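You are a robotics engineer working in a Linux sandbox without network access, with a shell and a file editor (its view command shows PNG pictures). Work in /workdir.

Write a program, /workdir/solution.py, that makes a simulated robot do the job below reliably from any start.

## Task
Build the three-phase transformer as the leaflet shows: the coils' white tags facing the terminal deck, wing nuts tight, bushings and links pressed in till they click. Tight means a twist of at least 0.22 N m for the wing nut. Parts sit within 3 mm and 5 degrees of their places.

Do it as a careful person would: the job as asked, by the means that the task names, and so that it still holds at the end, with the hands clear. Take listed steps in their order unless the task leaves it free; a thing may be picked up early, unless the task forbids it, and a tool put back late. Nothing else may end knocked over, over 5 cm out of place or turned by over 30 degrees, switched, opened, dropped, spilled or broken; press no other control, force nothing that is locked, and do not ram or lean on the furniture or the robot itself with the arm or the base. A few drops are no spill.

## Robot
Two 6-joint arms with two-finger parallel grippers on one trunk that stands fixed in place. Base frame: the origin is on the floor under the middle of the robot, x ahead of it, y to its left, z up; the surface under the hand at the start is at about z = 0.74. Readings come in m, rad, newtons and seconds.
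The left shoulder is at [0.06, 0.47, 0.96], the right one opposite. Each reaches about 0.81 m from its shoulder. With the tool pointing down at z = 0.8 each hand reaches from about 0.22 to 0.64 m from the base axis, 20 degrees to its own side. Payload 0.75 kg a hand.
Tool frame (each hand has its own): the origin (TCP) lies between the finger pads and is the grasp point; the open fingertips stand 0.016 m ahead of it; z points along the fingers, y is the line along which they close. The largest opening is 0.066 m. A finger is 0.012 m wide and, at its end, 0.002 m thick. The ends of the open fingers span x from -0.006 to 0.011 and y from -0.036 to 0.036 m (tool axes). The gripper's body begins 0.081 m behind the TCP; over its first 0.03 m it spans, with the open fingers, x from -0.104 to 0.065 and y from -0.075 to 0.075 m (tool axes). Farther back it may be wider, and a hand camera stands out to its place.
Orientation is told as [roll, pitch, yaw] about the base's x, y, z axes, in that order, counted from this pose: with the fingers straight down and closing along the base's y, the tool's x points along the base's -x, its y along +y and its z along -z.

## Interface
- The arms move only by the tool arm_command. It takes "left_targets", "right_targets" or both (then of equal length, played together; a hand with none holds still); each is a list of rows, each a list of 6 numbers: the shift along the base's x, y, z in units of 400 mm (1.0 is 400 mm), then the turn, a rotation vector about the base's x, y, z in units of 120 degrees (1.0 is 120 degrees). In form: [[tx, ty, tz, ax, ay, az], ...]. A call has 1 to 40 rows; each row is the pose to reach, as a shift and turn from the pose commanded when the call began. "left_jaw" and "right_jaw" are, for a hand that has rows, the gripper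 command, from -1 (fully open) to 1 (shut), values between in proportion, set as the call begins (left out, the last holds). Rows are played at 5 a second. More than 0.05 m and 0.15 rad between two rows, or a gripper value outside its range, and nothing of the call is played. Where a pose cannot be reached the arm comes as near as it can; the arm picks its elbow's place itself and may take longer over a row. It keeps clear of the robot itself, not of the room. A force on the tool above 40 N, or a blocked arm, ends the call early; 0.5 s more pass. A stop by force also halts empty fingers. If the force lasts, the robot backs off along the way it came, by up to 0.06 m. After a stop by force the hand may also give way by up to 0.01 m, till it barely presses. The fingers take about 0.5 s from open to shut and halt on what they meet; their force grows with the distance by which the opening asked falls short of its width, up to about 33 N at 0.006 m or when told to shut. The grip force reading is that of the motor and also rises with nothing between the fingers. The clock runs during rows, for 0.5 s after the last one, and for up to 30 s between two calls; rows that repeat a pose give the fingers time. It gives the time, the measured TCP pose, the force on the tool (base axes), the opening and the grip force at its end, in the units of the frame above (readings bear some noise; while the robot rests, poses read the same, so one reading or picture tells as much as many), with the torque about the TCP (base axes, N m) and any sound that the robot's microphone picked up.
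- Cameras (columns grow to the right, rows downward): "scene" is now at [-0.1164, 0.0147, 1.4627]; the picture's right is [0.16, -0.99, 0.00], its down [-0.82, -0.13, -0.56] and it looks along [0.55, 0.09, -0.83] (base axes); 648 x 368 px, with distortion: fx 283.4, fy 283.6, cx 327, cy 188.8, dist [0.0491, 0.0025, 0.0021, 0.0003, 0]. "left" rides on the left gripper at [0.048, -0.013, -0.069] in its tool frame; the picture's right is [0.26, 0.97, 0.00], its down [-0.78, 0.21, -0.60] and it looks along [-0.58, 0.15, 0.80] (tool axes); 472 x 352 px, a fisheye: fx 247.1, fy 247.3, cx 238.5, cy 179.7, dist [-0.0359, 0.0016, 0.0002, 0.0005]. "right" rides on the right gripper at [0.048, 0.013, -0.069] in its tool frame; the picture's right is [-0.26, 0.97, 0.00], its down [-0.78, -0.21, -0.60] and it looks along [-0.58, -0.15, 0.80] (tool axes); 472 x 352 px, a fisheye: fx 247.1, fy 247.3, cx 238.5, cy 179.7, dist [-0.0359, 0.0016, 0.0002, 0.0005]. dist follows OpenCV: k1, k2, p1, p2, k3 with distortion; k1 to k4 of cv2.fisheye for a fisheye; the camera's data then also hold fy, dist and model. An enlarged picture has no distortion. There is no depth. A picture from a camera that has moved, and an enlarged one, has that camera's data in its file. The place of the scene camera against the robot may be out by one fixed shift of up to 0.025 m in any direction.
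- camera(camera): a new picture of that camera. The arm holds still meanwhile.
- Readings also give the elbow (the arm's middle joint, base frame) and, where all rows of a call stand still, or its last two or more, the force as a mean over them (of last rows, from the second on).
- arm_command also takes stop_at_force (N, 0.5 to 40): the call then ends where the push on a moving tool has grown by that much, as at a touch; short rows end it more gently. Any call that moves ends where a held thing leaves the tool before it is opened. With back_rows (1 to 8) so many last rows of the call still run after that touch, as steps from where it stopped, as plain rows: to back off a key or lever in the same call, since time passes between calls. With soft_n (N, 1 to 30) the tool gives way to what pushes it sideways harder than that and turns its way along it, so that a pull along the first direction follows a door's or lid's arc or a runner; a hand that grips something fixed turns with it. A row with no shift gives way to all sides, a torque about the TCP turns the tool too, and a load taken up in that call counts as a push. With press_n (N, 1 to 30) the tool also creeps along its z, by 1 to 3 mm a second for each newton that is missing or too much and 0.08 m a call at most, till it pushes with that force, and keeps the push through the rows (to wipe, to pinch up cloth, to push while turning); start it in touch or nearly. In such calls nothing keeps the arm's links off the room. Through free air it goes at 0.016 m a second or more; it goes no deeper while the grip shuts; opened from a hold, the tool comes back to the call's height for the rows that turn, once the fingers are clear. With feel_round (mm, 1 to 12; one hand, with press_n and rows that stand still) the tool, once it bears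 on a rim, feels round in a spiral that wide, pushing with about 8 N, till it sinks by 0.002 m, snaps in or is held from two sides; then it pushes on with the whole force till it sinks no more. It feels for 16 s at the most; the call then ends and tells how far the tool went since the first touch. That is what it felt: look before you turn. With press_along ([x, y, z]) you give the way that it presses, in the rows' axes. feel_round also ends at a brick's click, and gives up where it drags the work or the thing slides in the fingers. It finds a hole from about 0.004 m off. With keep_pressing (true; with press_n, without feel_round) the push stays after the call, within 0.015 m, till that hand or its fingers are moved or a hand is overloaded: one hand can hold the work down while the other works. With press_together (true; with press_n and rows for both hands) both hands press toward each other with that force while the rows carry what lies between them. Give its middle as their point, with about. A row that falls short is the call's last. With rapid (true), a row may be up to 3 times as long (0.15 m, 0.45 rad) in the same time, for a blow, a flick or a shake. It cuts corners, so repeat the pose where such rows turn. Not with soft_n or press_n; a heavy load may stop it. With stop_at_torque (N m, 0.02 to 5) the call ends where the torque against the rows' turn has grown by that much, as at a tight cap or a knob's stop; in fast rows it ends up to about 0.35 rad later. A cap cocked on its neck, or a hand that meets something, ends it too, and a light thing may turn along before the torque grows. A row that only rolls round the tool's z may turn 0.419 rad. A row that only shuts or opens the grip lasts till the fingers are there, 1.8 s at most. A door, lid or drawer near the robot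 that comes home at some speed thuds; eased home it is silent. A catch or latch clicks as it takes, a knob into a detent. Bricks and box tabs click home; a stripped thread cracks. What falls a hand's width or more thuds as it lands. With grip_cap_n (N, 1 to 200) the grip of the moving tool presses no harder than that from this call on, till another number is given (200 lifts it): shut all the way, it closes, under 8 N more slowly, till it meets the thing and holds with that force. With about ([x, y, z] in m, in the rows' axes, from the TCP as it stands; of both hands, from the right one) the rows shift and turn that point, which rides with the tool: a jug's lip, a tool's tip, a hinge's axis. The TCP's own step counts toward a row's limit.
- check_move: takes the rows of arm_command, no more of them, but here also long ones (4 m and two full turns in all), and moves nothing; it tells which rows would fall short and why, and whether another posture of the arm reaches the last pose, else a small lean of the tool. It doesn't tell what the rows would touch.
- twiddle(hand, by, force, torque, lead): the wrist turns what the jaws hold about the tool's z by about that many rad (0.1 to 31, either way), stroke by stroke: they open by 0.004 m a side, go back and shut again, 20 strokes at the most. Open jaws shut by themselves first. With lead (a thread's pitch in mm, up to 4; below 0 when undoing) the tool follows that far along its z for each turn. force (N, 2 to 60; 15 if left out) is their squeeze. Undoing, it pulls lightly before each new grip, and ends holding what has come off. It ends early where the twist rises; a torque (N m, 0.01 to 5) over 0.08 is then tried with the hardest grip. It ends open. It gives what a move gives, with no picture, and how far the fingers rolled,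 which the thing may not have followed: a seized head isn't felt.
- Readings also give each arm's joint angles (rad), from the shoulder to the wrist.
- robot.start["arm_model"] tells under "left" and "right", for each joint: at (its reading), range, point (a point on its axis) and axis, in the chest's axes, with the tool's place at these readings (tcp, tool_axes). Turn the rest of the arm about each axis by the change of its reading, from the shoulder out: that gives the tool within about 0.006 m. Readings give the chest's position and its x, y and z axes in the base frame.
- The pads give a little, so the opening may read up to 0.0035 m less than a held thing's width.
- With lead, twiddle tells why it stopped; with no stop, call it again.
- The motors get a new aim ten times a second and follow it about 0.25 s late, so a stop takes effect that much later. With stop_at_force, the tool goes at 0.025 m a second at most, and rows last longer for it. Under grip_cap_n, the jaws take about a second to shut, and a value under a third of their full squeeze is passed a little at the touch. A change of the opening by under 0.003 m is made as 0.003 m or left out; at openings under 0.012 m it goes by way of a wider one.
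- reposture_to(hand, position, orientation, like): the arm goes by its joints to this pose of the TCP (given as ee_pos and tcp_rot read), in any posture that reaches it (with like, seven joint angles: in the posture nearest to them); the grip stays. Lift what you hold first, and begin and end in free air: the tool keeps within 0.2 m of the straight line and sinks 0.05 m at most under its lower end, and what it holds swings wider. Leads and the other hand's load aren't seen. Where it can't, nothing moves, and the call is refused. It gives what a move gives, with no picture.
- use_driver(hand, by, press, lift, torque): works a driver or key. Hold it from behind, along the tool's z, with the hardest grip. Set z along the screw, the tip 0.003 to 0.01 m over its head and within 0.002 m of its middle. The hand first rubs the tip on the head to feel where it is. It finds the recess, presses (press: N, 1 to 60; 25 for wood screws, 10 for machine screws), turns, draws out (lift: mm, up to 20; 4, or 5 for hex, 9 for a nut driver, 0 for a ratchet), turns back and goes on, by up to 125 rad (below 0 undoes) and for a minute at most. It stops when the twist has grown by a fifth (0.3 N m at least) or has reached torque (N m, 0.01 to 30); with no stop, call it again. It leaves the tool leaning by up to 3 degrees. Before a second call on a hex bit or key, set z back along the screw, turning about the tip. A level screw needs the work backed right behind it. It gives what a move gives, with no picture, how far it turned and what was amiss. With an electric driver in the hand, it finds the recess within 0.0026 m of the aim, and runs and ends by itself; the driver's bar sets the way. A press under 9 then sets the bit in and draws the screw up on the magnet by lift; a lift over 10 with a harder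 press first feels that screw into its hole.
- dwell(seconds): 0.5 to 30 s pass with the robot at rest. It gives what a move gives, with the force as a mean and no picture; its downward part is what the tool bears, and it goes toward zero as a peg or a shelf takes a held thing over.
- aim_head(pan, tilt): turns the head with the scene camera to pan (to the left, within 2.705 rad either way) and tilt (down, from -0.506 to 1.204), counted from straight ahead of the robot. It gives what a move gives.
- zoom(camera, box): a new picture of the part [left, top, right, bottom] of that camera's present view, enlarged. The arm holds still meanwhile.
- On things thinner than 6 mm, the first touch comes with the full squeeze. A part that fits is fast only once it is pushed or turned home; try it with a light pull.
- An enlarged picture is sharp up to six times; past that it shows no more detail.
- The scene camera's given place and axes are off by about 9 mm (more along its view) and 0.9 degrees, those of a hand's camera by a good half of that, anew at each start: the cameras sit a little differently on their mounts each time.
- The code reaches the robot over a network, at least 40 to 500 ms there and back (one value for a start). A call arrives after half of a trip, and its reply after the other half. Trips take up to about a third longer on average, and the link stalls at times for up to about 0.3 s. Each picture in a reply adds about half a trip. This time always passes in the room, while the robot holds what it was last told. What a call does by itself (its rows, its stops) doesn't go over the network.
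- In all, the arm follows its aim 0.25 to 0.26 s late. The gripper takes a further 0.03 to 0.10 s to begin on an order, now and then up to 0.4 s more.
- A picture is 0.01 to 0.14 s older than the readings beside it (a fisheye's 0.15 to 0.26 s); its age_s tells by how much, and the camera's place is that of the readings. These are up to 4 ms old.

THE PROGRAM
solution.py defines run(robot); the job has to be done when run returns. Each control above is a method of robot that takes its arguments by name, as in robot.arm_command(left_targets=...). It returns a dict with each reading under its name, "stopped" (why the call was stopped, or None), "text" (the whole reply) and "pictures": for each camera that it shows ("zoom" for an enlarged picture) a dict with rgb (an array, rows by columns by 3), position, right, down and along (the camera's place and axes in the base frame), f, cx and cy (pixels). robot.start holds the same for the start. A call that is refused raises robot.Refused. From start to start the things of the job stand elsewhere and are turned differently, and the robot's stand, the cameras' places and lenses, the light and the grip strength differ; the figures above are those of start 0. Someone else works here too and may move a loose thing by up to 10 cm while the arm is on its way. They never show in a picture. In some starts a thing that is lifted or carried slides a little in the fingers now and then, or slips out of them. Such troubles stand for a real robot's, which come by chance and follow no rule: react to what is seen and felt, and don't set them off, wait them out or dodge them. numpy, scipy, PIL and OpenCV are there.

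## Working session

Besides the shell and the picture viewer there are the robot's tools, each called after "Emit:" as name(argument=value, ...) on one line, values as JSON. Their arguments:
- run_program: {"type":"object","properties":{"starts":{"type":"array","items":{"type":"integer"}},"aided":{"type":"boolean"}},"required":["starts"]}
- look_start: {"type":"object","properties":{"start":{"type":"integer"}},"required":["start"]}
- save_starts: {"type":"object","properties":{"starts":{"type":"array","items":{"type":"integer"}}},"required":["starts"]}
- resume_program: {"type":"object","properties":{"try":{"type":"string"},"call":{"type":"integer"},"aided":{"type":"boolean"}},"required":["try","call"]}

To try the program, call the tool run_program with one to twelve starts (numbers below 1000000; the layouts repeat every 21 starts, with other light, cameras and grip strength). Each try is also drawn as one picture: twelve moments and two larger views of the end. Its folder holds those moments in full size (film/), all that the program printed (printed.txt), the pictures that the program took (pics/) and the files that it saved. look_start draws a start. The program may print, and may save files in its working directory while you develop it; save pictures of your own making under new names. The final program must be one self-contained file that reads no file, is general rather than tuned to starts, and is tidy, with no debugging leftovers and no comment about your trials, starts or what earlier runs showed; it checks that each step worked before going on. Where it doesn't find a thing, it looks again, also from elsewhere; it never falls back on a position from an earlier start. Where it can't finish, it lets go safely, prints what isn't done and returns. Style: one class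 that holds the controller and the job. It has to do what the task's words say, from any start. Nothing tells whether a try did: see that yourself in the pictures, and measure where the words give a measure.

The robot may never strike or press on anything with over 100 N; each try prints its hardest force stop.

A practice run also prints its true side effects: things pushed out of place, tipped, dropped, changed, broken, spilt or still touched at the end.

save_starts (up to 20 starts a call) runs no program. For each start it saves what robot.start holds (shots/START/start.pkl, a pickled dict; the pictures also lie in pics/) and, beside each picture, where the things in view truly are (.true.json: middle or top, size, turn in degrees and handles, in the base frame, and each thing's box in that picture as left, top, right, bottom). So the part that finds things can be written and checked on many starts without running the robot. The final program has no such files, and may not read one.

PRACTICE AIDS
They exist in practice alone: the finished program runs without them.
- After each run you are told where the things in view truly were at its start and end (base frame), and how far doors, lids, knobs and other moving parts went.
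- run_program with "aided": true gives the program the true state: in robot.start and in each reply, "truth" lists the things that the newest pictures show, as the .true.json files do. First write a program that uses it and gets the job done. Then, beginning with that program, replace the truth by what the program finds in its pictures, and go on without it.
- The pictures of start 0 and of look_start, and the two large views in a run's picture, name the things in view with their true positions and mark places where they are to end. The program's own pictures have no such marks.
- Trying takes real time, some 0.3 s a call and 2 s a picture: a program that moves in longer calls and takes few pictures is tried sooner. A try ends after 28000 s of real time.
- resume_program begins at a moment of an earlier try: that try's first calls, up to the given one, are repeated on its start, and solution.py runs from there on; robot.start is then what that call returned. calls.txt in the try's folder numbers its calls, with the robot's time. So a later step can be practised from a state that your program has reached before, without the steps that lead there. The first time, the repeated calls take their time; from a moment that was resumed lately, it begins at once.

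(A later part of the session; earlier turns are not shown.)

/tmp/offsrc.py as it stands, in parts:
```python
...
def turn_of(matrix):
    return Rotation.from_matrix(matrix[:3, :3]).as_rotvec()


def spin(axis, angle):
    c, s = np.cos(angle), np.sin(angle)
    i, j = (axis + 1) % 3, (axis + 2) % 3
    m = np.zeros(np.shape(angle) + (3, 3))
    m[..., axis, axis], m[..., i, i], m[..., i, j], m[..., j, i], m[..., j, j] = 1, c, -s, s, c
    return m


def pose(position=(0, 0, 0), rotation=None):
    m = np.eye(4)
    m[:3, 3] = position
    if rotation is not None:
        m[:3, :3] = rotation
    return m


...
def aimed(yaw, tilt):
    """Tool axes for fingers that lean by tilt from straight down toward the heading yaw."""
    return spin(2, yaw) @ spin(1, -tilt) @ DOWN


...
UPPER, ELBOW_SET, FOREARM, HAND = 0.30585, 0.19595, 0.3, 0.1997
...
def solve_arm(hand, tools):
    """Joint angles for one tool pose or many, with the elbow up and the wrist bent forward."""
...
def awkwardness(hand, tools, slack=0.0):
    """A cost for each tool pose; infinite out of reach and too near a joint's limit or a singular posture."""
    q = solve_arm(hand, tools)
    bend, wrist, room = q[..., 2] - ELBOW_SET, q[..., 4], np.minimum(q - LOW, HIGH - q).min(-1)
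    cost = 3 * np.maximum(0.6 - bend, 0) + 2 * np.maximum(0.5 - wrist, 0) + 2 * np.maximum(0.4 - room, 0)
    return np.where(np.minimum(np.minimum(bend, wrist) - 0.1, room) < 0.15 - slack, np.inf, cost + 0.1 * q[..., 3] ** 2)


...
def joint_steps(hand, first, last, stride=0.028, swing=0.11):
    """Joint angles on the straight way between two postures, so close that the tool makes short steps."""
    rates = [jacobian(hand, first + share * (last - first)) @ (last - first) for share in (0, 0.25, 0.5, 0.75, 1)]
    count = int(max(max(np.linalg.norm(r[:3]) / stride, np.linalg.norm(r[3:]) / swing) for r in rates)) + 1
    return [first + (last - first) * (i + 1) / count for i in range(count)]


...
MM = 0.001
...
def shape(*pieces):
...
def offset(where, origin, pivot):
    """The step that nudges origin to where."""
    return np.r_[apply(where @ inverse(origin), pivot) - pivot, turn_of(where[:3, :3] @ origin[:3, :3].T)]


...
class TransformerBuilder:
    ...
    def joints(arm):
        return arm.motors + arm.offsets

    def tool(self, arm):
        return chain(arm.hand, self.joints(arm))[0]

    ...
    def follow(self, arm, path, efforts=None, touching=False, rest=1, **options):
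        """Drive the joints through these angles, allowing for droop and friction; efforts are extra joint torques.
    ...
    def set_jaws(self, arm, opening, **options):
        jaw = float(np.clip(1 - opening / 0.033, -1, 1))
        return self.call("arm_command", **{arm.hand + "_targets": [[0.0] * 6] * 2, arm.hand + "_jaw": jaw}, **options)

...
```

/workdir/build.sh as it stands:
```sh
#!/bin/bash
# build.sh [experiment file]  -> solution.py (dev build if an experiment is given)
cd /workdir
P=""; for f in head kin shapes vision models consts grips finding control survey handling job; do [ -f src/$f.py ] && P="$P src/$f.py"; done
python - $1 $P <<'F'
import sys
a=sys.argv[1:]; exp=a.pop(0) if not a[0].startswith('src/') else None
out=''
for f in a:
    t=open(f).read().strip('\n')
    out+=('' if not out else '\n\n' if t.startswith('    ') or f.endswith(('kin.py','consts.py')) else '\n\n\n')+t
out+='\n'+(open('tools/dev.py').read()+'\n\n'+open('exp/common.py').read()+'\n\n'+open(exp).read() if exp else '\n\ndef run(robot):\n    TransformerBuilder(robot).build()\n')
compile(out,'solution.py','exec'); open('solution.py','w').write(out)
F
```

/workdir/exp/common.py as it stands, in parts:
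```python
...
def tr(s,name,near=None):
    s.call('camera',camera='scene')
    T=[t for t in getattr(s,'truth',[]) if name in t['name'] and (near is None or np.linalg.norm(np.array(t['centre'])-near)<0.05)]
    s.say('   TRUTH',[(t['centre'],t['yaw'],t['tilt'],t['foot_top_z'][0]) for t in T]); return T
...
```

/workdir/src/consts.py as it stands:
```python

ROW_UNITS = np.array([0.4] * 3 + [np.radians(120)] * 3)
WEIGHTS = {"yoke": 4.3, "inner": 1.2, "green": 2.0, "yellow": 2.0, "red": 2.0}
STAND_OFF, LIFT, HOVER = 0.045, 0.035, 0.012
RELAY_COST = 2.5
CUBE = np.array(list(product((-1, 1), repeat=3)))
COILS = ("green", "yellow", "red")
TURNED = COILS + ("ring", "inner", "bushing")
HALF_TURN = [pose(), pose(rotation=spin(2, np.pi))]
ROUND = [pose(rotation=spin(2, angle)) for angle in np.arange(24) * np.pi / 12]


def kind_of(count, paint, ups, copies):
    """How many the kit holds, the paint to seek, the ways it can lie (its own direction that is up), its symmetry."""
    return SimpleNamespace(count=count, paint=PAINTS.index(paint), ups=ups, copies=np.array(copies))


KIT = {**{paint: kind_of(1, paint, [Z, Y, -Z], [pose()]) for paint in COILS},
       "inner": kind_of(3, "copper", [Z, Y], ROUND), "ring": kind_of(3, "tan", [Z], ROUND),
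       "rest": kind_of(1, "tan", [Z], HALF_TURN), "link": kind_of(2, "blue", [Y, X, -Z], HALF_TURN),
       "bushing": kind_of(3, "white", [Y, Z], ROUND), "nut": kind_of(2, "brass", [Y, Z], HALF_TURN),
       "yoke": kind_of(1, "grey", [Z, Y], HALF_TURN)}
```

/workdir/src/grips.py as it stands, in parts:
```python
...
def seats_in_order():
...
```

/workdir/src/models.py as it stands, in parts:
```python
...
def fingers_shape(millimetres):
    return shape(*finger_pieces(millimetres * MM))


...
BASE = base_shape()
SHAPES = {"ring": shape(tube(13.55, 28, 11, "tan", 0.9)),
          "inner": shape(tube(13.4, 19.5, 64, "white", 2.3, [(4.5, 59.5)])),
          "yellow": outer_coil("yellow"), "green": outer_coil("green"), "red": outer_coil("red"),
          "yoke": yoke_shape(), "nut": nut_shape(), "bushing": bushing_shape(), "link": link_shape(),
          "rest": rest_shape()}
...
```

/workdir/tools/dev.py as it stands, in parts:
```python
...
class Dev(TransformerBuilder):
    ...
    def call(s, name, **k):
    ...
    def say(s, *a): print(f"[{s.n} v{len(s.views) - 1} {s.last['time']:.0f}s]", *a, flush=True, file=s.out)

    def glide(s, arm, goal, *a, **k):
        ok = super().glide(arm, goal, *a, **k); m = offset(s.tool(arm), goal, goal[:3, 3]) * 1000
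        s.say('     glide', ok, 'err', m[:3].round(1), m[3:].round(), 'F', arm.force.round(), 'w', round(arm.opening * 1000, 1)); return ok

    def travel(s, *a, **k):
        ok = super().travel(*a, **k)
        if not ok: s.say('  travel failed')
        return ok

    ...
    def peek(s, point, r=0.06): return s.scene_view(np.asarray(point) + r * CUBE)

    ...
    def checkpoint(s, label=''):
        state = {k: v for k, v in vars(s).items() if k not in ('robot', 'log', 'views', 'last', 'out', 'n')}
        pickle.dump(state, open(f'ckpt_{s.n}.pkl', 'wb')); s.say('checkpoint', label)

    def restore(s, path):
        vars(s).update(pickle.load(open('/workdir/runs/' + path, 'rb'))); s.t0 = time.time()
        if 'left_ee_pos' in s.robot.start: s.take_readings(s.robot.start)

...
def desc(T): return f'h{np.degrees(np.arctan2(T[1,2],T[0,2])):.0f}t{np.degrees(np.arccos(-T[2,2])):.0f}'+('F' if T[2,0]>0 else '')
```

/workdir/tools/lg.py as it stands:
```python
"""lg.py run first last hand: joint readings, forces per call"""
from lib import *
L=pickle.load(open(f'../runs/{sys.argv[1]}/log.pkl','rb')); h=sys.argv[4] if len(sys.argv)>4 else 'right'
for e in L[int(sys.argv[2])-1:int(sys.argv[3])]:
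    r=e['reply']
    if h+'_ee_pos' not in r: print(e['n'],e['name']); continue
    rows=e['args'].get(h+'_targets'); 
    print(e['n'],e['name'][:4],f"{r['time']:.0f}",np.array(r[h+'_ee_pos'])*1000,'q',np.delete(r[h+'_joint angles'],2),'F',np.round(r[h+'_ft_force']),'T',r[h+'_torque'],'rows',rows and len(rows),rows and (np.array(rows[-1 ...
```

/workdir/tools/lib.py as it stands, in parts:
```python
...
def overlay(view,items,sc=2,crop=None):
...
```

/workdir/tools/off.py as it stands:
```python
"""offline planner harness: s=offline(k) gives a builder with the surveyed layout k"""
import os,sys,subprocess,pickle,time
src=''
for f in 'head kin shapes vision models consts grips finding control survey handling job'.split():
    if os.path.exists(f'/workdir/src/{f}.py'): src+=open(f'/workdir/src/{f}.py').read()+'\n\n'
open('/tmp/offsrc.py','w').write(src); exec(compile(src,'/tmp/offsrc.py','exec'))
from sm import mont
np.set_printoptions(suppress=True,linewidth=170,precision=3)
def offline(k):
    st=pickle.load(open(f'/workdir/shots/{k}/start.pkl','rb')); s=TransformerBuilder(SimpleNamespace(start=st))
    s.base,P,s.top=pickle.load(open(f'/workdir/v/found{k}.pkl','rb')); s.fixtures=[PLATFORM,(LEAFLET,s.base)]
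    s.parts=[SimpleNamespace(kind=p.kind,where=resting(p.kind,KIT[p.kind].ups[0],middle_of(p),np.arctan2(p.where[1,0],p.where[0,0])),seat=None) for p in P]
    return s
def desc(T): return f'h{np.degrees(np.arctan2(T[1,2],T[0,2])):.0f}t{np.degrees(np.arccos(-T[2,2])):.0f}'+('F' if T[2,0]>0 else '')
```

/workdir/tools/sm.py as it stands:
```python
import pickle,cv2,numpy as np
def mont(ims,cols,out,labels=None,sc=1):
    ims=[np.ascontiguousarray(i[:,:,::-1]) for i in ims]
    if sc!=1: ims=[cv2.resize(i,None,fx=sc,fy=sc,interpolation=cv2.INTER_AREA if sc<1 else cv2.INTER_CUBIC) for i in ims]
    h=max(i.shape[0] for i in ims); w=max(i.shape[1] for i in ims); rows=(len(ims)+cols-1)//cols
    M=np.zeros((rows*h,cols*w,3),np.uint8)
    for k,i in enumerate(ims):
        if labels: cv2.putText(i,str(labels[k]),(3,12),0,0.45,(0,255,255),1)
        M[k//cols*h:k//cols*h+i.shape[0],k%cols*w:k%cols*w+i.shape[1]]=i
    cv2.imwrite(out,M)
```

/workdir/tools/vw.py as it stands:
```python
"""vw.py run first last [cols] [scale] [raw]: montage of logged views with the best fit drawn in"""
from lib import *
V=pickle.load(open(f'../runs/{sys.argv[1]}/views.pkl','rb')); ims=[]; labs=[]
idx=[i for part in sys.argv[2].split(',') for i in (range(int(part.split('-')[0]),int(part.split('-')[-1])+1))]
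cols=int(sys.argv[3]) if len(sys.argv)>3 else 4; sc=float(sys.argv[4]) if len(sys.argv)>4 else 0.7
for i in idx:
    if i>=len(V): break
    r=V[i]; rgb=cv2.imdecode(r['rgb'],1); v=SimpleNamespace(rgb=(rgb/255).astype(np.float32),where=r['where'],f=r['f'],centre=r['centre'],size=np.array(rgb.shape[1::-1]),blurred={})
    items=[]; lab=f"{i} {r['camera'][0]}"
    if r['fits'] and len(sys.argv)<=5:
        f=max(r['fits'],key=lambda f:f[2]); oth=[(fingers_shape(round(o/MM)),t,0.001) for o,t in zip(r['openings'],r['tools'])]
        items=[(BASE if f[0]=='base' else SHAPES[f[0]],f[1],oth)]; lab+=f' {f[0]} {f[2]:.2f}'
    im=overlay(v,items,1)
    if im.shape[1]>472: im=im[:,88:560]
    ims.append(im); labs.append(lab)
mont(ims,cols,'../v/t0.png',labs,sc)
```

```bash
cd /workdir/tools && python vw.py 014_start0 0-1 2 1 raw && python - <<'F'
import cv2,glob
fs=sorted(glob.glob('/workdir/runs/014_start0/film/*'));print(fs[:20])
F
python lg.py 014_start0 2 14 | cut -c1-200
```

```text
['/workdir/runs/014_start0/film/00_178s.png', '/workdir/runs/014_start0/film/01_201s.png', '/workdir/runs/014_start0/film/02_224s.png', '/workdir/runs/014_start0/film/03_240s.png', '/workdir/runs/014_start0/film/04_246s.png', '/workdir/runs/014_start0/film/05_252s.png', '/workdir/runs/014_start0/film/06_257s.png', '/workdir/runs/014_start0/film/07_262s.png', '/workdir/runs/014_start0/film/08_267s.png', '/workdir/runs/014_start0/film/09_273s.png', '/workdir/runs/014_start0/film/10_278s.png', '/workdir/runs/014_start0/film/11_281s.png']
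2 arm_ 236 [ 561.4 -154.8  937.3] q [0.559 0.667 1.011 0.01  1.152 0.058] F [-3. -2. -1.] T [0.02, 0.07, -0.04] rows 33 [   43.    37.    25. -1734. -1155.  2296.]
3 arm_ 238 [ 561.8 -151.5  916.9] q [0.565 0.691 1.031 0.    1.112 0.075] F [-0. -0.  0.] T [-0.08, 0.11, 0.01] rows 5 [ -1.   2. -26.  -8.   9. -11.]
4 arm_ 240 [ 581.6 -134.6  915.6] q [0.571 0.822 0.798 0.002 1.216 0.075] F [-6. -4. -0.] T [0.05, -0.09, -0.01] rows 8 [22. 16.  3.  7. -5. 10.]
5 camera
6 zoom
7 arm_ 243 [ 568.4 -152.2  917.2] q [0.559 0.689 1.044 0.003 1.068 0.068] F [19. 11. -2.] T [0.07, -0.07, -0.06] rows 8 [-21. -18.  13.  11. -23.  -9.]
8 camera
9 zoom
10 arm_ 246 [ 572.4 -133.3  910.7] q [0.579 0.817 0.817 0.005 1.232 0.07 ] F [-6. -4. -1.] T [0.06, -0.08, -0.02] rows 8 [ 14.  16. -16. -28.  51.  11.]
11 camera
12 arm_ 248 [ 563.4 -156.4  913. ] q [0.557 0.691 1.047 0.003 1.096 0.068] F [ 7.  5. -0.] T [-0.03, 0.07, 0.0] rows 8 [-12. -19.  18.  28. -49. -18.]
13 camera
14 arm_ 251 [ 581.7 -135.1  916.7] q [0.569 0.822 0.794 0.005 1.22  0.072] F [-7. -4. -0.] T [0.07, -0.09, -0.01] rows 8 [ 19.  20. -13. -10.  21.  14.]
```

View /workdir/v/t0.png

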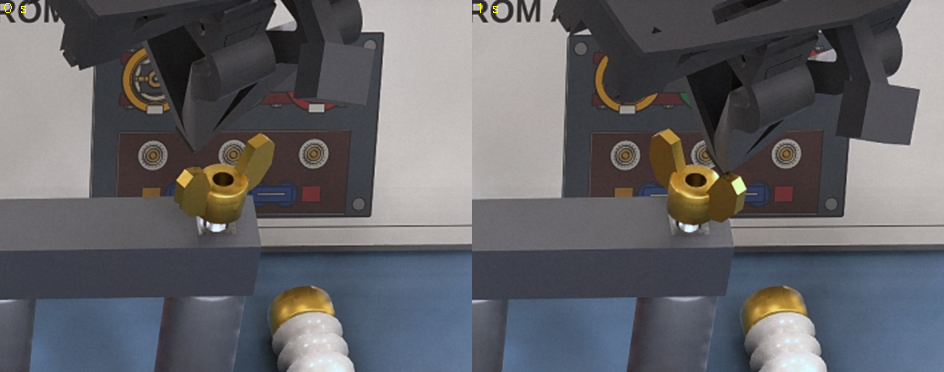

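```bash
cd /workdir/tools && cat > ov.py <<'F'
"""ov.py run idx,.. : believed fingers/parts/base drawn into logged views"""
from lib import *
V=pickle.load(open(f'../runs/{sys.argv[1]}/views.pkl','rb')); ims=[]; labs=[]
idx=[i for part in sys.argv[2].split(',') for i in (range(int(part.split('-')[0]),int(part.split('-')[-1])+1))]
cols=int(sys.argv[3]) if len(sys.argv)>3 else 2; sc=float(sys.argv[4]) if len(sys.argv)>4 else 1
for i in idx:
    r=V[i]; rgb=cv2.imdecode(r['rgb'],1); v=SimpleNamespace(rgb=(rgb/255).astype(np.float32),where=r['where'],f=r['f'],centre=r['centre'],size=np.array(rgb.shape[1::-1]),blurred={})
    items=[(BASE,r['base'])]+[(fingers_shape(round(o/MM)),t) for o,t in zip(r['openings'],r['tools'])]+[(SHAPES[h[0]],t@h[1]) for h,t in zip(r['held'],r['tools']) if h]
    items+=[(SHAPES[p['kind']],p['where']) for p in r['parts']]
    ims.append(overlay(v,items,1)); labs.append(str(i))
mont(ims,cols,'../v/t0.png',labs,sc)
F
python ov.py 014_start0 0,1 2 1
```

```text
(no output)
```

View /workdir/v/t0.png

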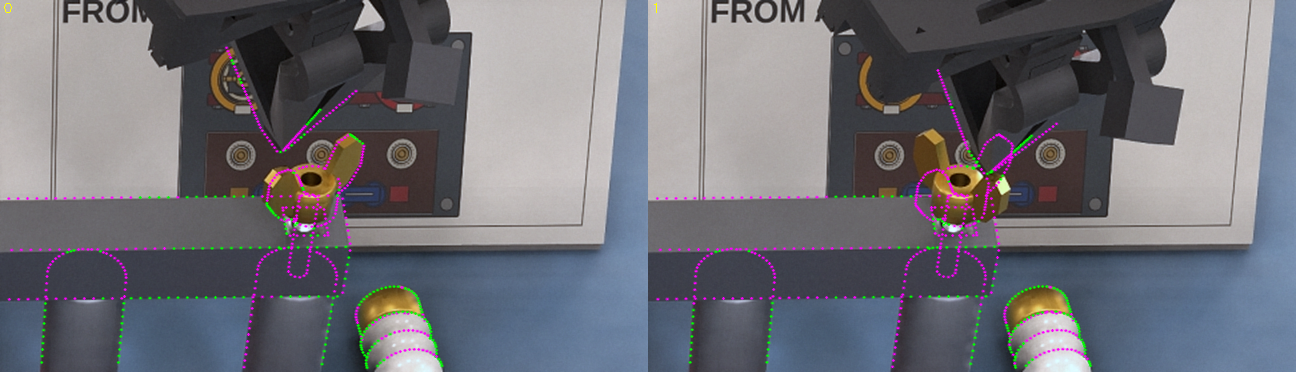

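```bash
cd /workdir
cat > tools/sw1.py <<'F'
from off import *
H=np.radians(np.arange(-120,121,3))
for x,y in [(0.57,-0.148),(0.57,-0.012),(0.6,0.0),(0.62,0.03),(0.645,0.038),(0.645,-0.098),(0.65,0.0),(0.56,0.19),(0.57,-0.25)]:
    out=[]
    hand='right' if y<=0 else 'left'
    for slack in (0,0.08):
      for tilt in range(15,80,10):
        T=np.array([pose((x,y,0.888),aimed(h,np.radians(tilt))) for h in H]); q=solve_arm(hand,T)
        ok=np.isfinite(awkwardness(hand,T,slack))&(q[:,2]-ELBOW_SET>0.35); best=max(len(r) for r in ''.join('1' if o else ' ' for o in ok).split(' '))
        out.append(f'{max(best-1,0)*3:3d}')
      out.append('|')
    print(x,y,' '.join(out))
F
cd tools; python sw1.py; tail -1 ../runs/014_start0/calls.txt
```

```text
0.57 -0.148 129 147 153  72  60  69  60 | 129 147 153 156  69  72  66 |
0.57 -0.012   0   0  60  84  33  36  39 |   0   0  60  84  45  45  45 |
0.6 0.0   0   0   0  48  66  21  30 |   0   0   0  51  72  33  36 |
0.62 0.03   0   0   0  54  69  24  33 |   0   0   0  54  75  33  36 |
0.645 0.038   0   0   0  24  54  18  27 |   0   0   0  30  60  27  33 |
0.645 -0.098   0   0  42  75  36  33  36 |   0   0  42  78  93  42  45 |
0.65 0.0   0   0   0   0   0   3   3 |   0   0   0   0  21  18  21 |
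0.56 0.19 189 183 183  78  72  75  66 | 189 183 183 180  81  81  75 |
0.57 -0.25 216 204 198  84  81  81  72 | 216 204 198  90  90  87  78 |
162 280.4 s camera
```

```bash
cd /workdir && cat >> exp/common.py <<'F'
def sweep(s,a,piv,tilt,flip=0):
    H=np.radians(np.arange(120,-121,-4)); pad=pose(np.array([-2.5,0,-4])*MM)
    T=np.array([pose(piv+0.015*Z,aimed(h,np.radians(tilt))@spin(2,flip))@pad for h in H]); q=solve_arm(a.hand,T)
    ok=np.isfinite(awkwardness(a.hand,T,0.08))&(q[:,2]-ELBOW_SET>0.45)
    runs=np.split(np.arange(len(H)),np.nonzero(~ok)[0]); r=max(runs,key=len); r=r[ok[r]]
    return T[r],q[r]
F
cat > exp/e7.py <<'F'
def experiment(s):
    s.restore('014_start0/ckpt_37.pkl')
    place=seats_in_order()[11]; a=s.arms[1]; home=s.base@place.where; piv=home[:3,3]+[0,-0.001,-0.001]
    s.glide(a,pose(0.03*Z)@s.tool(a)); s.set_jaws(a,0.048)
    T,q=sweep(s,a,piv,45); T,q=T[-24:],q[-24:]; s.say('sweep',len(q)*4,desc(T[0]),desc(T[-1]),q[0],q[-1])
    s.travel(a,solve_arm(a.hand,T[0]@pose(-0.03*Z))); s.glide(a,T[0],0.006)
    J=a.hand+'_jaw'; q=list(q)
    for i in range(30):
        r=s.follow(a,[q[0]]*5+q,touching=True,grip_cap_n=10,**{J:1.0})
        m=offset(s.tool(a),T[-1],piv)*1000
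        s.say('stroke',i,r[0],'w',round(a.opening*1000,1),'g',s.last[a.hand+'_gripper_force'],'err',m.round(1),'F',a.force.round(),'T',a.torque)
        if i<2: s.peek(piv+0.015*Z,0.04)
        tr(s,'nut',piv)
        if r[0] or 'crack' in r[1]: break
        r=s.follow(a,[s.joints(a)]*3+q[::-2]+q[:1],rest=0,**{J:1-0.048/0.033})
        m=offset(s.tool(a),T[0],piv)*1000; s.say('  back',r[0],m.round(1),'T',a.torque); s.checkpoint()
F
./build.sh exp/e7.py
```

```text
(no output)
```

Emit:
resume_program(try="014_start0", call=162, aided=true)

```text
start 0: the program ran to its end; ended at 332 s after 17 calls; force stops 0; side effects: tr nut0 is still touched; picture: runs/015_start0/film.png
truly, at the start (base frame, m): end ring middle [0.421, 0.236, 0.745], turned 22.0 degrees; inner coil middle [0.503, 0.188, 0.772], turned 63.0 degrees; yellow outer coil middle [0.601, 0.123, 0.768], turned -165.0 degrees; end ring middle [0.351, 0.111, 0.745], turned 70.0 degrees; inner coil middle [0.625, 0.268, 0.772], turned 170.0 degrees; green outer coil middle [0.544, 0.402, 0.768], turned -27.0 degrees; end ring middle [0.505, 0.278, 0.745], turned -84.0 degrees; inner coil middle [0.452, 0.415, 0.772], turned -179.0 degrees; red outer coil middle [0.641, -0.012, 0.768], turned 44.0 degrees; top yoke middle [0.526, -0.48, 0.75], turned 83.0 degrees; plug-in bushing middle [0.629, -0.204, 0.753], turned -85.0 degrees; plug-in bushing middle [0.537, -0.317, 0.753], turned 82.0 degrees; plug-in bushing middle [0.37, -0.125, 0.753], turned 18.0 degrees; wing nut middle [0.623, -0.274, 0.748], turned -82.0 degrees; star link middle [0.598, -0.411, 0.747], turned -17.0 degrees; wing nut middle [0.362, -0.442, 0.748], turned -126.0 degrees
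truly, at the end (base frame, m): end ring middle [0.421, 0.236, 0.745], turned 22.0 degrees; inner coil middle [0.503, 0.188, 0.772], turned 63.0 degrees; yellow outer coil middle [0.601, 0.123, 0.768], turned -165.0 degrees; end ring middle [0.351, 0.111, 0.745], turned 70.0 degrees; inner coil middle [0.625, 0.268, 0.772], turned 170.0 degrees; green outer coil middle [0.544, 0.402, 0.768], turned -27.0 degrees; end ring middle [0.505, 0.278, 0.745], turned -84.0 degrees; inner coil middle [0.452, 0.415, 0.772], turned -179.0 degrees; red outer coil middle [0.641, -0.012, 0.768], turned 44.0 degrees; top yoke middle [0.57, -0.08, 0.862], turned 89.0 degrees; plug-in bushing middle [0.629, -0.204, 0.753], turned -85.0 degrees; plug-in bushing middle [0.537, -0.317, 0.753], turned 82.0 degrees; plug-in bushing middle [0.37, -0.125, 0.753], turned 18.0 degrees; wing nut middle [0.57, -0.148, 0.888], turned -41.0 degrees; star link middle [0.598, -0.411, 0.747], turned -17.0 degrees; wing nut middle [0.362, -0.442, 0.748], turned -126.0 degrees
```

```bash
cd /workdir && grep -v checkpoint runs/015_start0/say.txt | cut -c1-170 | head -100
```

```text
[1 v-1 282s]      glide True err [ 0.4 -0.3 -0.3] [-2.  3. -2.] F [ 1. -0. -2.] w 0.0
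[2 v-1 283s] sweep 96 h48t45 h-44t45 [ 0.47  0.54  1.58  0.76  0.37 -0.99] [ 0.8   0.98  0.74 -0.79  1.46  1.67]
[4 v-1 289s]      glide True err [-0.4 -0.9 -0.6] [-1.  4. -2.] F [-3. -2.  1.] w 47.5
[5 v-1 296s] stroke 0 None w 15.0 g 9.1 err [-0.3  1.3 -1.2 -0.2  5.3  9.2] F [-4. -6.  0.] T [ 0.01 -0.05  0.12]
[7 v0 296s]    TRUTH [([0.57, -0.148, 0.889], 131.0, 0, 0.878)]
[8 v0 302s]   back None [ 0.6  0.6  0.4 -4.1 -7.3  5.2] T [-0.01 -0.08 -0.05]
[9 v0 308s] stroke 1 None w 33.9 g 8.3 err [-0.2  1.9 -0.7 16.2 -5.1  2.1] F [-1. -2.  0.] T [ 0.1  -0.06  0.13]
[11 v1 308s]    TRUTH [([0.57, -0.148, 0.889], 40.0, 0, 0.878)]
[12 v1 314s]   back None [-0.7  0.3 -0.3 -5.2  2.7 -1.3] T [ 0.01 -0.08 -0.06]
[13 v1 321s] stroke 2 None w 15.3 g 8.7 err [-0.3  1.6 -1.3  6.4 -5.4  0.2] F [-3. -5.  0.] T [ 0.04 -0.09  0.15]
[14 v1 321s]    TRUTH [([0.57, -0.148, 0.888], -30.0, 0, 0.877)]
[15 v1 326s]   back None [ 1.1 -0.1  1.2  5.2 -3.5 -1.2] T [-0.05 -0.08 -0.04]
[16 v1 332s]    robot: arm_command ['stopped in row 22 (right hand): the held thing left the tool; the commanded pose is now the measured one'] stopped in row 22 (right h
[16 v1 332s] stroke 3 stopped in row 22 (right hand): the held thing left the tool; the commanded pose is now the measured one w 15.5 g 8.0 err [ -2.9   1.8  -1.4  12.   
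[17 v1 332s]    TRUTH [([0.57, -0.148, 0.888], -41.0, 0, 0.877)]
[17 v1 332s] real 40
```

```bash
cd /workdir && sed -i "s/H=np.radians(np.arange(120,-121,-4)); pad/H=np.radians(np.arange(120,-121,-step)); pad/; s/def sweep(s,a,piv,tilt,flip=0):/def sweep(s,a,piv,tilt,flip=0,step=7):/" exp/common.py && cat > exp/e7.py <<'F'
def experiment(s):
    s.restore('015_start0/ckpt_15.pkl')
    place=seats_in_order()[11]; a=s.arms[1]; home=s.base@place.where; piv=home[:3,3]+[0,-0.001,-0.001]
    T,q=sweep(s,a,piv,35); s.say('sweep',len(q)*7-7,desc(T[0]),desc(T[-1]),q[0],q[-1])
    s.follow(a,list(joint_steps(a.hand,s.joints(a),q[0])))
    J=a.hand+'_jaw'; q=list(q); last=-30; total=0
    for i in range(30):
        r=s.follow(a,[q[0]]*5+q,touching=True,rest=0,grip_cap_n=20,stop_at_torque=0.3,**{J:1.0})
        m=offset(s.tool(a),T[-1],piv)*1000
        t=tr(s,'nut',piv)[0]; d=(last-t['yaw'])%360; last=t['yaw']; total+=d
        s.say('stroke',i,d,total,r[0],'w',round(a.opening*1000,1),'g',s.last[a.hand+'_gripper_force'],'err',m[:3].round(1),m[5].round(),'F',a.force.round(),'T',a.torque)
        if 'crack' in r[1]: break
        k=int(np.argmin([np.linalg.norm(turn_of(t_[:3,:3]@s.tool(a)[:3,:3].T)) for t_ in T]))
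        r=s.follow(a,[s.joints(a)]*3+q[k::-1],rest=0,**{J:1-0.048/0.033}); s.checkpoint()
        if t['foot_top_z'][0]<0.8735: break
F
./build.sh exp/e7.py; sed -n 175,179p runs/015_start0/calls.txt
```

```text
175 320.8 s arm_command
176 321.0 s camera
177 326.3 s arm_command
178 332.1 s arm_command
179 332.3 s camera
```

Emit:
resume_program(try="015_start0", call=177, aided=true)

```text
start 0: the program ran to its end; ended at 435 s after 28 calls; force stops 0; side effects: none; picture: runs/016_start0/film.png
truly, at the start (base frame, m): end ring middle [0.421, 0.236, 0.745], turned 22.0 degrees; inner coil middle [0.503, 0.188, 0.772], turned 63.0 degrees; yellow outer coil middle [0.601, 0.123, 0.768], turned -165.0 degrees; end ring middle [0.351, 0.111, 0.745], turned 70.0 degrees; inner coil middle [0.625, 0.268, 0.772], turned 170.0 degrees; green outer coil middle [0.544, 0.402, 0.768], turned -27.0 degrees; end ring middle [0.505, 0.278, 0.745], turned -84.0 degrees; inner coil middle [0.452, 0.415, 0.772], turned -179.0 degrees; red outer coil middle [0.641, -0.012, 0.768], turned 44.0 degrees; top yoke middle [0.526, -0.48, 0.75], turned 83.0 degrees; plug-in bushing middle [0.629, -0.204, 0.753], turned -85.0 degrees; plug-in bushing middle [0.537, -0.317, 0.753], turned 82.0 degrees; plug-in bushing middle [0.37, -0.125, 0.753], turned 18.0 degrees; wing nut middle [0.623, -0.274, 0.748], turned -82.0 degrees; star link middle [0.598, -0.411, 0.747], turned -17.0 degrees; wing nut middle [0.362, -0.442, 0.748], turned -126.0 degrees
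truly, at the end (base frame, m): end ring middle [0.421, 0.236, 0.745], turned 22.0 degrees; inner coil middle [0.503, 0.188, 0.772], turned 63.0 degrees; yellow outer coil middle [0.601, 0.123, 0.768], turned -165.0 degrees; end ring middle [0.351, 0.111, 0.745], turned 70.0 degrees; inner coil middle [0.625, 0.268, 0.772], turned 170.0 degrees; green outer coil middle [0.544, 0.402, 0.768], turned -27.0 degrees; end ring middle [0.505, 0.278, 0.745], turned -84.0 degrees; inner coil middle [0.452, 0.415, 0.772], turned -179.0 degrees; red outer coil middle [0.641, -0.012, 0.768], turned 44.0 degrees; top yoke middle [0.569, -0.081, 0.862], turned 90.0 degrees; plug-in bushing middle [0.629, -0.204, 0.753], turned -85.0 degrees; plug-in bushing middle [0.537, -0.317, 0.753], turned 82.0 degrees; plug-in bushing middle [0.37, -0.125, 0.753], turned 18.0 degrees; wing nut middle [0.57, -0.148, 0.884], turned -14.0 degrees; star link middle [0.598, -0.411, 0.747], turned -17.0 degrees; wing nut middle [0.362, -0.442, 0.748], turned -126.0 degrees
```

```bash
cd /workdir && grep -v checkpoint runs/016_start0/say.txt | cut -c1-190 | head -70
```

```text
[0 v-1 326s] sweep 147 h106t35 h-41t35 [ 0.37  0.94  0.74  0.62  1.43 -1.56] [ 0.75  0.93  0.76 -0.62  1.41  1.56]
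[3 v-1 336s]    TRUTH [([0.57, -0.148, 0.888], 165.0, 0, 0.877)]
[3 v-1 336s] stroke 0 165.0 165.0 None w 15.0 g 19.0 err [-1.   2.  -0.4] 7.0 F [-4. -4. -0.] T [ 0.09 -0.17  0.06]
[6 v-1 348s]    TRUTH [([0.57, -0.148, 0.887], -15.0, 0, 0.876)]
[6 v-1 348s] stroke 1 180.0 345.0 None w 15.1 g 18.5 err [-3.6  4.2 -1.4] 3.0 F [-8. -5.  1.] T [ 0.07 -0.22  0.1 ]
[9 v-1 360s]    TRUTH [([0.57, -0.148, 0.887], 167.0, 0, 0.876)]
[9 v-1 360s] stroke 2 178.0 523.0 None w 15.0 g 19.4 err [-1.5  2.2 -1.4] 14.0 F [-4. -4. -0.] T [0.13 0.04 0.09]
[12 v-1 373s]    TRUTH [([0.57, -0.148, 0.886], -14.0, 0, 0.875)]
[12 v-1 373s] stroke 3 181.0 704.0 None w 15.1 g 17.9 err [-2.1  2.8 -1.5] 10.0 F [-7. -6.  0.] T [ 0.02 -0.18  0.1 ]
[15 v-1 386s]    TRUTH [([0.57, -0.148, 0.886], 166.0, 0, 0.875)]
[15 v-1 386s] stroke 4 180.0 884.0 None w 15.1 g 19.0 err [-2.   2.8 -1.2] 9.0 F [-5. -4.  1.] T [ 0.12 -0.07  0.05]
[18 v-1 400s]    TRUTH [([0.57, -0.148, 0.885], -15.0, 0, 0.874)]
[18 v-1 400s] stroke 5 181.0 1065.0 None w 15.0 g 19.3 err [-3.1  3.7 -1.2] 10.0 F [-5. -5. -0.] T [ 0.14 -0.13  0.06]
[21 v-1 412s]    TRUTH [([0.57, -0.148, 0.885], 166.0, 0, 0.874)]
[21 v-1 412s] stroke 6 179.0 1244.0 None w 15.1 g 17.5 err [-2.3  3.2 -1.1] 7.0 F [-7. -5. -1.] T [ 0.14 -0.09  0.09]
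[23 v-1 420s]    robot: arm_command ['stopped in row 5 (right hand): the held thing left the tool; the commanded pose is now the measured one'] stopped in row 5 (right hand): the held thing 
[24 v-1 420s]    TRUTH [([0.57, -0.148, 0.885], 132.0, 0, 0.874)]
[24 v-1 420s] stroke 7 34.0 1278.0 stopped in row 5 (right hand): the held thing left the tool; the commanded pose is now the measured one w 15.0 g 19.0 err [ 1.4 -1.9  0.5] 2572.0 F [2. 0. 
[27 v-1 429s]    TRUTH [([0.57, -0.148, 0.884], -14.0, 0, 0.873)]
[27 v-1 429s] stroke 8 146.0 1424.0 None w 15.0 g 19.3 err [0.5 0.8 2.1] 8.0 F [-4. -4.  1.] T [ 0.1  -0.09  0.06]
[28 v-1 435s] real 101
```

```bash
cd /workdir && cat > exp/e8.py <<'F'
def experiment(s):
    s.restore('016_start0/ckpt_28.pkl')
    place=seats_in_order()[11]; a=s.arms[1]; home=s.base@place.where; piv=home[:3,3]+[0,-0.001,-0.001]
    T,q=sweep(s,a,piv,35,step=4); J=a.hand+'_jaw'; q=list(q); last=-14; total=0
    for i in range(3):
        r=s.follow(a,[q[0]]*5,touching=True,rest=0,grip_cap_n=200,**{J:1.0}); s.checkpoint()
        for k in range(1,len(q)):
            r=s.follow(a,[q[k]],touching=True,rest=2)
            m=offset(s.tool(a),T[k],piv)*1000
            s.call('camera',camera='scene'); t=[t for t in s.truth if 'nut' in t['name'] and t['centre'][2]>0.8][0]; d=(last-t['yaw']+20)%360-20; last=t['yaw']; total+=d
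            s.say(i,k,d,total,t['foot_top_z'][0],r[0],'w',round(a.opening*1000,1),'g',s.last[a.hand+'_gripper_force'],'err',m[:3].round(1),m[5].round(),'F',a.force.round(),'T',a.torque)
            if 'crack' in r[1] or m[5]>250: return
        r=s.follow(a,[s.joints(a)]*3+q[::-2]+q[:1],rest=0,**{J:1-0.048/0.033}); s.checkpoint()
F
./build.sh exp/e8.py; tail -1 runs/016_start0/calls.txt
```

```text
205 434.7 s arm_command
```

Emit:
resume_program(try="016_start0", call=205, aided=true)

```text
start 0: the program ran to its end; ended at 641 s after 234 calls; force stops 2, the hardest at 61 N; side effects: none; picture: runs/017_start0/film.png
truly, at the start (base frame, m): end ring middle [0.421, 0.236, 0.745], turned 22.0 degrees; inner coil middle [0.503, 0.188, 0.772], turned 63.0 degrees; yellow outer coil middle [0.601, 0.123, 0.768], turned -165.0 degrees; end ring middle [0.351, 0.111, 0.745], turned 70.0 degrees; inner coil middle [0.625, 0.268, 0.772], turned 170.0 degrees; green outer coil middle [0.544, 0.402, 0.768], turned -27.0 degrees; end ring middle [0.505, 0.278, 0.745], turned -84.0 degrees; inner coil middle [0.452, 0.415, 0.772], turned -179.0 degrees; red outer coil middle [0.641, -0.012, 0.768], turned 44.0 degrees; top yoke middle [0.526, -0.48, 0.75], turned 83.0 degrees; plug-in bushing middle [0.629, -0.204, 0.753], turned -85.0 degrees; plug-in bushing middle [0.537, -0.317, 0.753], turned 82.0 degrees; plug-in bushing middle [0.37, -0.125, 0.753], turned 18.0 degrees; wing nut middle [0.623, -0.274, 0.748], turned -82.0 degrees; star link middle [0.598, -0.411, 0.747], turned -17.0 degrees; wing nut middle [0.362, -0.442, 0.748], turned -126.0 degrees
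truly, at the end (base frame, m): end ring middle [0.421, 0.236, 0.745], turned 22.0 degrees; inner coil middle [0.503, 0.188, 0.772], turned 63.0 degrees; yellow outer coil middle [0.601, 0.123, 0.768], turned -165.0 degrees; end ring middle [0.351, 0.111, 0.745], turned 70.0 degrees; inner coil middle [0.625, 0.268, 0.772], turned 170.0 degrees; green outer coil middle [0.544, 0.402, 0.768], turned -27.0 degrees; end ring middle [0.505, 0.278, 0.745], turned -84.0 degrees; inner coil middle [0.452, 0.415, 0.772], turned -179.0 degrees; red outer coil middle [0.641, -0.012, 0.768], turned 44.0 degrees; top yoke middle [0.569, -0.081, 0.863], turned 90.0 degrees; plug-in bushing middle [0.629, -0.204, 0.753], turned -85.0 degrees; plug-in bushing middle [0.537, -0.317, 0.753], turned 82.0 degrees; plug-in bushing middle [0.37, -0.125, 0.753], turned 18.0 degrees; wing nut middle [0.57, -0.148, 0.884], turned 162.0 degrees; star link middle [0.598, -0.411, 0.747], turned -17.0 degrees; wing nut middle [0.362, -0.442, 0.748], turned -126.0 degrees
```

```bash
cd /workdir && grep -v checkpoint runs/017_start0/say.txt | sed 's/v-1 //' | cut -c1-150 | tail -60
```

```text
[121 541s] 1 21 0.0 162.0 0.873 None w 14.8 g 32.9 err [ 0.8  0.8 -1.2] 6.0 F [-1. -1. -2.] T [ 0.16 -0.12  0.13]
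[123 543s] 1 22 0.0 162.0 0.873 None w 14.8 g 32.9 err [ 0.4  0.7 -1.1] 7.0 F [-2. -1. -1.] T [ 0.09 -0.03  0.16]
[125 544s] 1 23 0.0 162.0 0.873 None w 14.7 g 33.3 err [ 0.   0.4 -0.9] 6.0 F [-2. -3.  0.] T [ 0.14 -0.06  0.18]
[127 546s] 1 24 0.0 162.0 0.873 None w 14.7 g 33.0 err [ 0.   0.5 -0.8] 8.0 F [-2. -1.  0.] T [0.09 0.01 0.13]
[129 548s] 1 25 0.0 162.0 0.873 None w 14.6 g 33.2 err [ 0.   0.7 -1.2] 12.0 F [-2. -2. -1.] T [ 0.11 -0.09  0.16]
[131 549s] 1 26 0.0 162.0 0.873 None w 14.6 g 32.5 err [-0.   0.8 -1.1] 14.0 F [-2. -2.  0.] T [ 0.16 -0.01  0.24]
[133 551s] 1 27 0.0 162.0 0.873 None w 14.6 g 32.7 err [-0.5  0.7 -1. ] 10.0 F [-2. -2.  0.] T [ 0.17 -0.02  0.13]
[135 552s] 1 28 0.0 162.0 0.873 None w 14.6 g 33.6 err [-0.8  0.9 -0.9] 12.0 F [-2. -2. -0.] T [ 0.12 -0.07  0.19]
[137 554s] 1 29 0.0 162.0 0.873 None w 14.7 g 33.0 err [-0.8  1.  -0.8] 12.0 F [-6. -4.  0.] T [0.14 0.01 0.21]
[139 556s] 1 30 0.0 162.0 0.873 None w 14.8 g 33.0 err [-1.2  0.9 -0.9] 20.0 F [-4. -3.  0.] T [0.03 0.03 0.2 ]
[141 557s] 1 31 0.0 162.0 0.873 None w 14.8 g 32.7 err [-1.1  1.  -1. ] 13.0 F [-4. -4.  0.] T [ 0.13 -0.01  0.22]
[143 559s] 1 32 0.0 162.0 0.873 None w 14.8 g 33.1 err [-1.2  1.4 -0.9] 15.0 F [-4. -2. -0.] T [ 0.06 -0.1   0.23]
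[145 561s] 1 33 0.0 162.0 0.873 None w 14.8 g 32.7 err [-1.3  1.4 -1. ] 15.0 F [-4. -3. -0.] T [ 0.19 -0.07  0.27]
[147 562s] 1 34 2.0 164.0 0.873 None w 15.0 g 32.7 err [-1.2  1.3 -1.1] 26.0 F [-5. -5.  0.] T [ 0.3  -0.13  0.47]
[149 564s] 1 35 4.0 168.0 0.873 None w 15.3 g 32.9 err [-1.2  1.5 -1.2] 22.0 F [-6. -5.  1.] T [ 0.31 -0.15  0.51]
[151 565s] 1 36 3.0 171.0 0.873 None w 15.3 g 32.5 err [-1.2  1.4 -1.1] 32.0 F [-4. -5. -0.] T [ 0.41 -0.04  0.57]
[153 567s] 1 37 3.0 174.0 0.873 None w 15.4 g 33.3 err [-0.9  1.2 -1.1] 37.0 F [-5. -5. -0.] T [ 0.27 -0.21  0.67]
[155 569s] 1 38 4.0 178.0 0.873 None w 15.5 g 33.6 err [-0.9  1.3 -1.2] 37.0 F [-6. -6.  0.] T [0.29 0.01 0.62]
[159 580s] 2 1 4.0 182.0 0.873 None w 28.4 g 32.3 err [ 2.1 -1.7 -0.6] 45.0 F [13.  3. -1.] T [-0.19  0.37  0.98]
[161 581s] 2 2 3.0 185.0 0.873 None w 28.4 g 32.5 err [ 2.1 -1.9 -1. ] 57.0 F [10.  3. -2.] T [-0.15 -0.21  0.75]
[163 583s] 2 3 0.0 185.0 0.873 None w 29.1 g 32.9 err [ 2.  -2.6 -1.8] 57.0 F [ 8.  1. -2.] T [-0.07  0.05  0.86]
[165 584s] 2 4 1.0 186.0 0.873 None w 29.4 g 33.1 err [ 2.2 -3.7 -3.1] 48.0 F [ 8.  1. -2.] T [-0.1   0.07  0.79]
[167 586s] 2 5 0.0 186.0 0.873 None w 28.6 g 32.1 err [ 2.3 -5.9 -5.2] 15.0 F [ 8. -1. -4.] T [-0.13  0.35  0.53]
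[169 588s] 2 6 1.0 187.0 0.873 None w 28.7 g 32.6 err [ 2.  -6.4 -5.7] 23.0 F [ 7.  0. -4.] T [-0.14  0.35  0.61]
[171 589s] 2 7 0.0 187.0 0.873 None w 28.8 g 33.1 err [ 0.9 -7.8 -6.3] -3.0 F [ 6. -0. -5.] T [-0.05  0.42  0.38]
[173 591s] 2 8 0.0 187.0 0.873 None w 28.7 g 33.4 err [ 0.1 -8.6 -6.4] -8.0 F [ 3. -2. -2.] T [0.03 0.61 0.38]
[175 592s] 2 9 0.0 187.0 0.873 None w 28.6 g 32.4 err [-0.7 -9.2 -6.4] 1.0 F [-1. -5. -1.] T [0.04 0.64 0.45]
[177 595s] 2 10 0.0 187.0 0.873 None w 27.2 g 32.7 err [ -1.4 -10.1  -6. ] 26.0 F [-5. -8.  1.] T [-0.09  0.33  0.74]
[179 596s] 2 11 0.0 187.0 0.873 None w 27.4 g 33.1 err [ -2.  -10.5  -5.8] 45.0 F [-6. -8.  0.] T [-0.12  0.28  0.75]
[181 598s] 2 12 0.0 187.0 0.873 None w 26.9 g 32.2 err [ -2.8 -11.9  -5.5] 21.0 F [-13. -12.   4.] T [-0.17  0.43  0.48]
[182 599s]    robot: arm_command ['stopped in row 2 (right hand): the held thing left the tool; the commanded pose is now the measured one'] stopped i
[183 599s] 2 13 0.0 187.0 0.873 stopped in row 2 (right hand): the held thing left the tool; the commanded pose is now the measured one w 12.5 g 32.7 
[184 601s]    robot: arm_command ['stopped in row 3 (right hand): the force on the tool passed its limit at 53 N (the readings are from after the stop
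[185 601s] 2 14 0.0 187.0 0.873 stopped in row 3 (right hand): the force on the tool passed its limit at 53 N (the readings are from after the stop); 
[187 602s] 2 15 0.0 187.0 0.873 None w 0.0 g 26.1 err [ 11.4 -14.8  -1.9] -28.0 F [ -8. -10.   9.] T [-0.07  0.2   0.04]
[189 604s] 2 16 0.0 187.0 0.873 None w 0.0 g 25.4 err [ 11.4 -14.7  -1.6] -27.0 F [-3. -7.  4.] T [-0.11  0.24  0.03]
[191 606s] 2 17 -1.0 186.0 0.873 None w 0.0 g 26.0 err [ 12.  -14.6  -1.6] -29.0 F [-1. -6.  2.] T [0.06 0.16 0.07]
[193 607s] 2 18 0.0 186.0 0.873 None w 0.0 g 26.0 err [ 11.7 -14.5  -1.6] -34.0 F [-1. -6.  2.] T [0.   0.14 0.06]
[195 609s] 2 19 -1.0 185.0 0.873 None w 0.0 g 25.1 err [ 11.6 -14.6  -1.8] -29.0 F [ 2. -3.  0.] T [-0.02  0.13  0.01]
[197 611s] 2 20 0.0 185.0 0.873 None w 0.0 g 25.8 err [ 11.4 -14.6  -1.1] -32.0 F [ 1. -3.  0.] T [-0.01  0.06  0.01]
[199 612s] 2 21 0.0 185.0 0.873 None w 0.0 g 25.5 err [ 10.2 -14.2   0.3] -28.0 F [-3. -7. -4.] T [ 0.03 -0.07  0.01]
[201 614s] 2 22 0.0 185.0 0.873 None w 0.0 g 25.7 err [ 10.1 -13.8   0. ] -33.0 F [-16. -12.   7.] T [ 0.15 -0.1   0.09]
[203 616s] 2 23 0.0 185.0 0.873 None w 0.0 g 25.3 err [  9.4 -13.5  -0.2] -35.0 F [-16. -13.   8.] T [ 0.09 -0.12  0.03]
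[205 617s] 2 24 0.0 185.0 0.873 None w 0.0 g 24.9 err [  9.2 -13.1  -0.2] -28.0 F [-16. -15.   8.] T [ 0.18 -0.12  0.08]
[207 619s] 2 25 0.0 185.0 0.873 None w 0.0 g 25.4 err [  8.8 -12.9  -0.2] -32.0 F [-15. -13.   8.] T [ 0.15 -0.15  0.05]
[209 620s] 2 26 -1.0 184.0 0.873 None w 0.0 g 25.5 err [  8.4 -13.4  -0.2] -20.0 F [-16. -14.   9.] T [0.01 0.16 0.2 ]
[211 622s] 2 27 0.0 184.0 0.873 None w 0.0 g 25.5 err [  8.2 -13.8  -0.2] -16.0 F [-15. -14.   8.] T [0.01 0.12 0.22]
[213 624s] 2 28 0.0 184.0 0.873 None w 0.0 g 25.8 err [  8.  -14.4  -0.1] -18.0 F [-17. -15.  10.] T [0.04 0.18 0.29]
[215 625s] 2 29 0.0 184.0 0.873 None w 0.0 g 25.6 err [  7.6 -15.   -0. ] -18.0 F [-16. -14.   9.] T [0.   0.1  0.23]
[217 627s] 2 30 0.0 184.0 0.873 None w 0.0 g 25.8 err [  7.1 -15.6  -0.1] -23.0 F [-17. -15.  10.] T [0.03 0.08 0.3 ]
[219 628s] 2 31 0.0 184.0 0.873 None w 0.0 g 24.9 err [  6.9 -16.   -0.2] -24.0 F [-16. -14.   9.] T [0.06 0.13 0.21]
[221 630s] 2 32 0.0 184.0 0.873 None w 0.0 g 26.2 err [  6.7 -16.4  -0.2] -18.0 F [-18. -17.   9.] T [-0.01  0.1   0.32]
[223 632s] 2 33 0.0 184.0 0.873 None w 0.0 g 26.1 err [  9.9 -14.    0.9] -25.0 F [ -8. -10.   6.] T [ 0.03 -0.03  0.18]
[225 633s] 2 34 0.0 184.0 0.873 None w 0.0 g 25.9 err [  9.3 -14.1   0.8] -29.0 F [-11. -11.   6.] T [0.05 0.   0.16]
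[227 635s] 2 35 0.0 184.0 0.873 None w 0.0 g 25.7 err [  8.8 -14.2   0.9] -22.0 F [-14. -13.   6.] T [-0.04 -0.05  0.22]
[229 636s] 2 36 0.0 184.0 0.873 None w 0.0 g 25.8 err [  8.1 -14.4   1. ] -26.0 F [-14. -14.   7.] T [ 0.04 -0.04  0.21]
[231 638s] 2 37 0.0 184.0 0.873 None w 0.0 g 25.9 err [  7.6 -14.4   1. ] -26.0 F [-15. -14.   6.] T [ 0.   -0.06  0.19]
[233 640s] 2 38 0.0 184.0 0.873 None w 0.0 g 25.9 err [  7.2 -14.3   1.1] -26.0 F [-16. -14.   6.] T [ 0.  -0.1  0.2]
[234 641s]    robot: arm_command ['stopped in row 2 (right hand): the force on the tool passed its limit at 61 N (the readings are from after the stop
[234 641s] real 322
```

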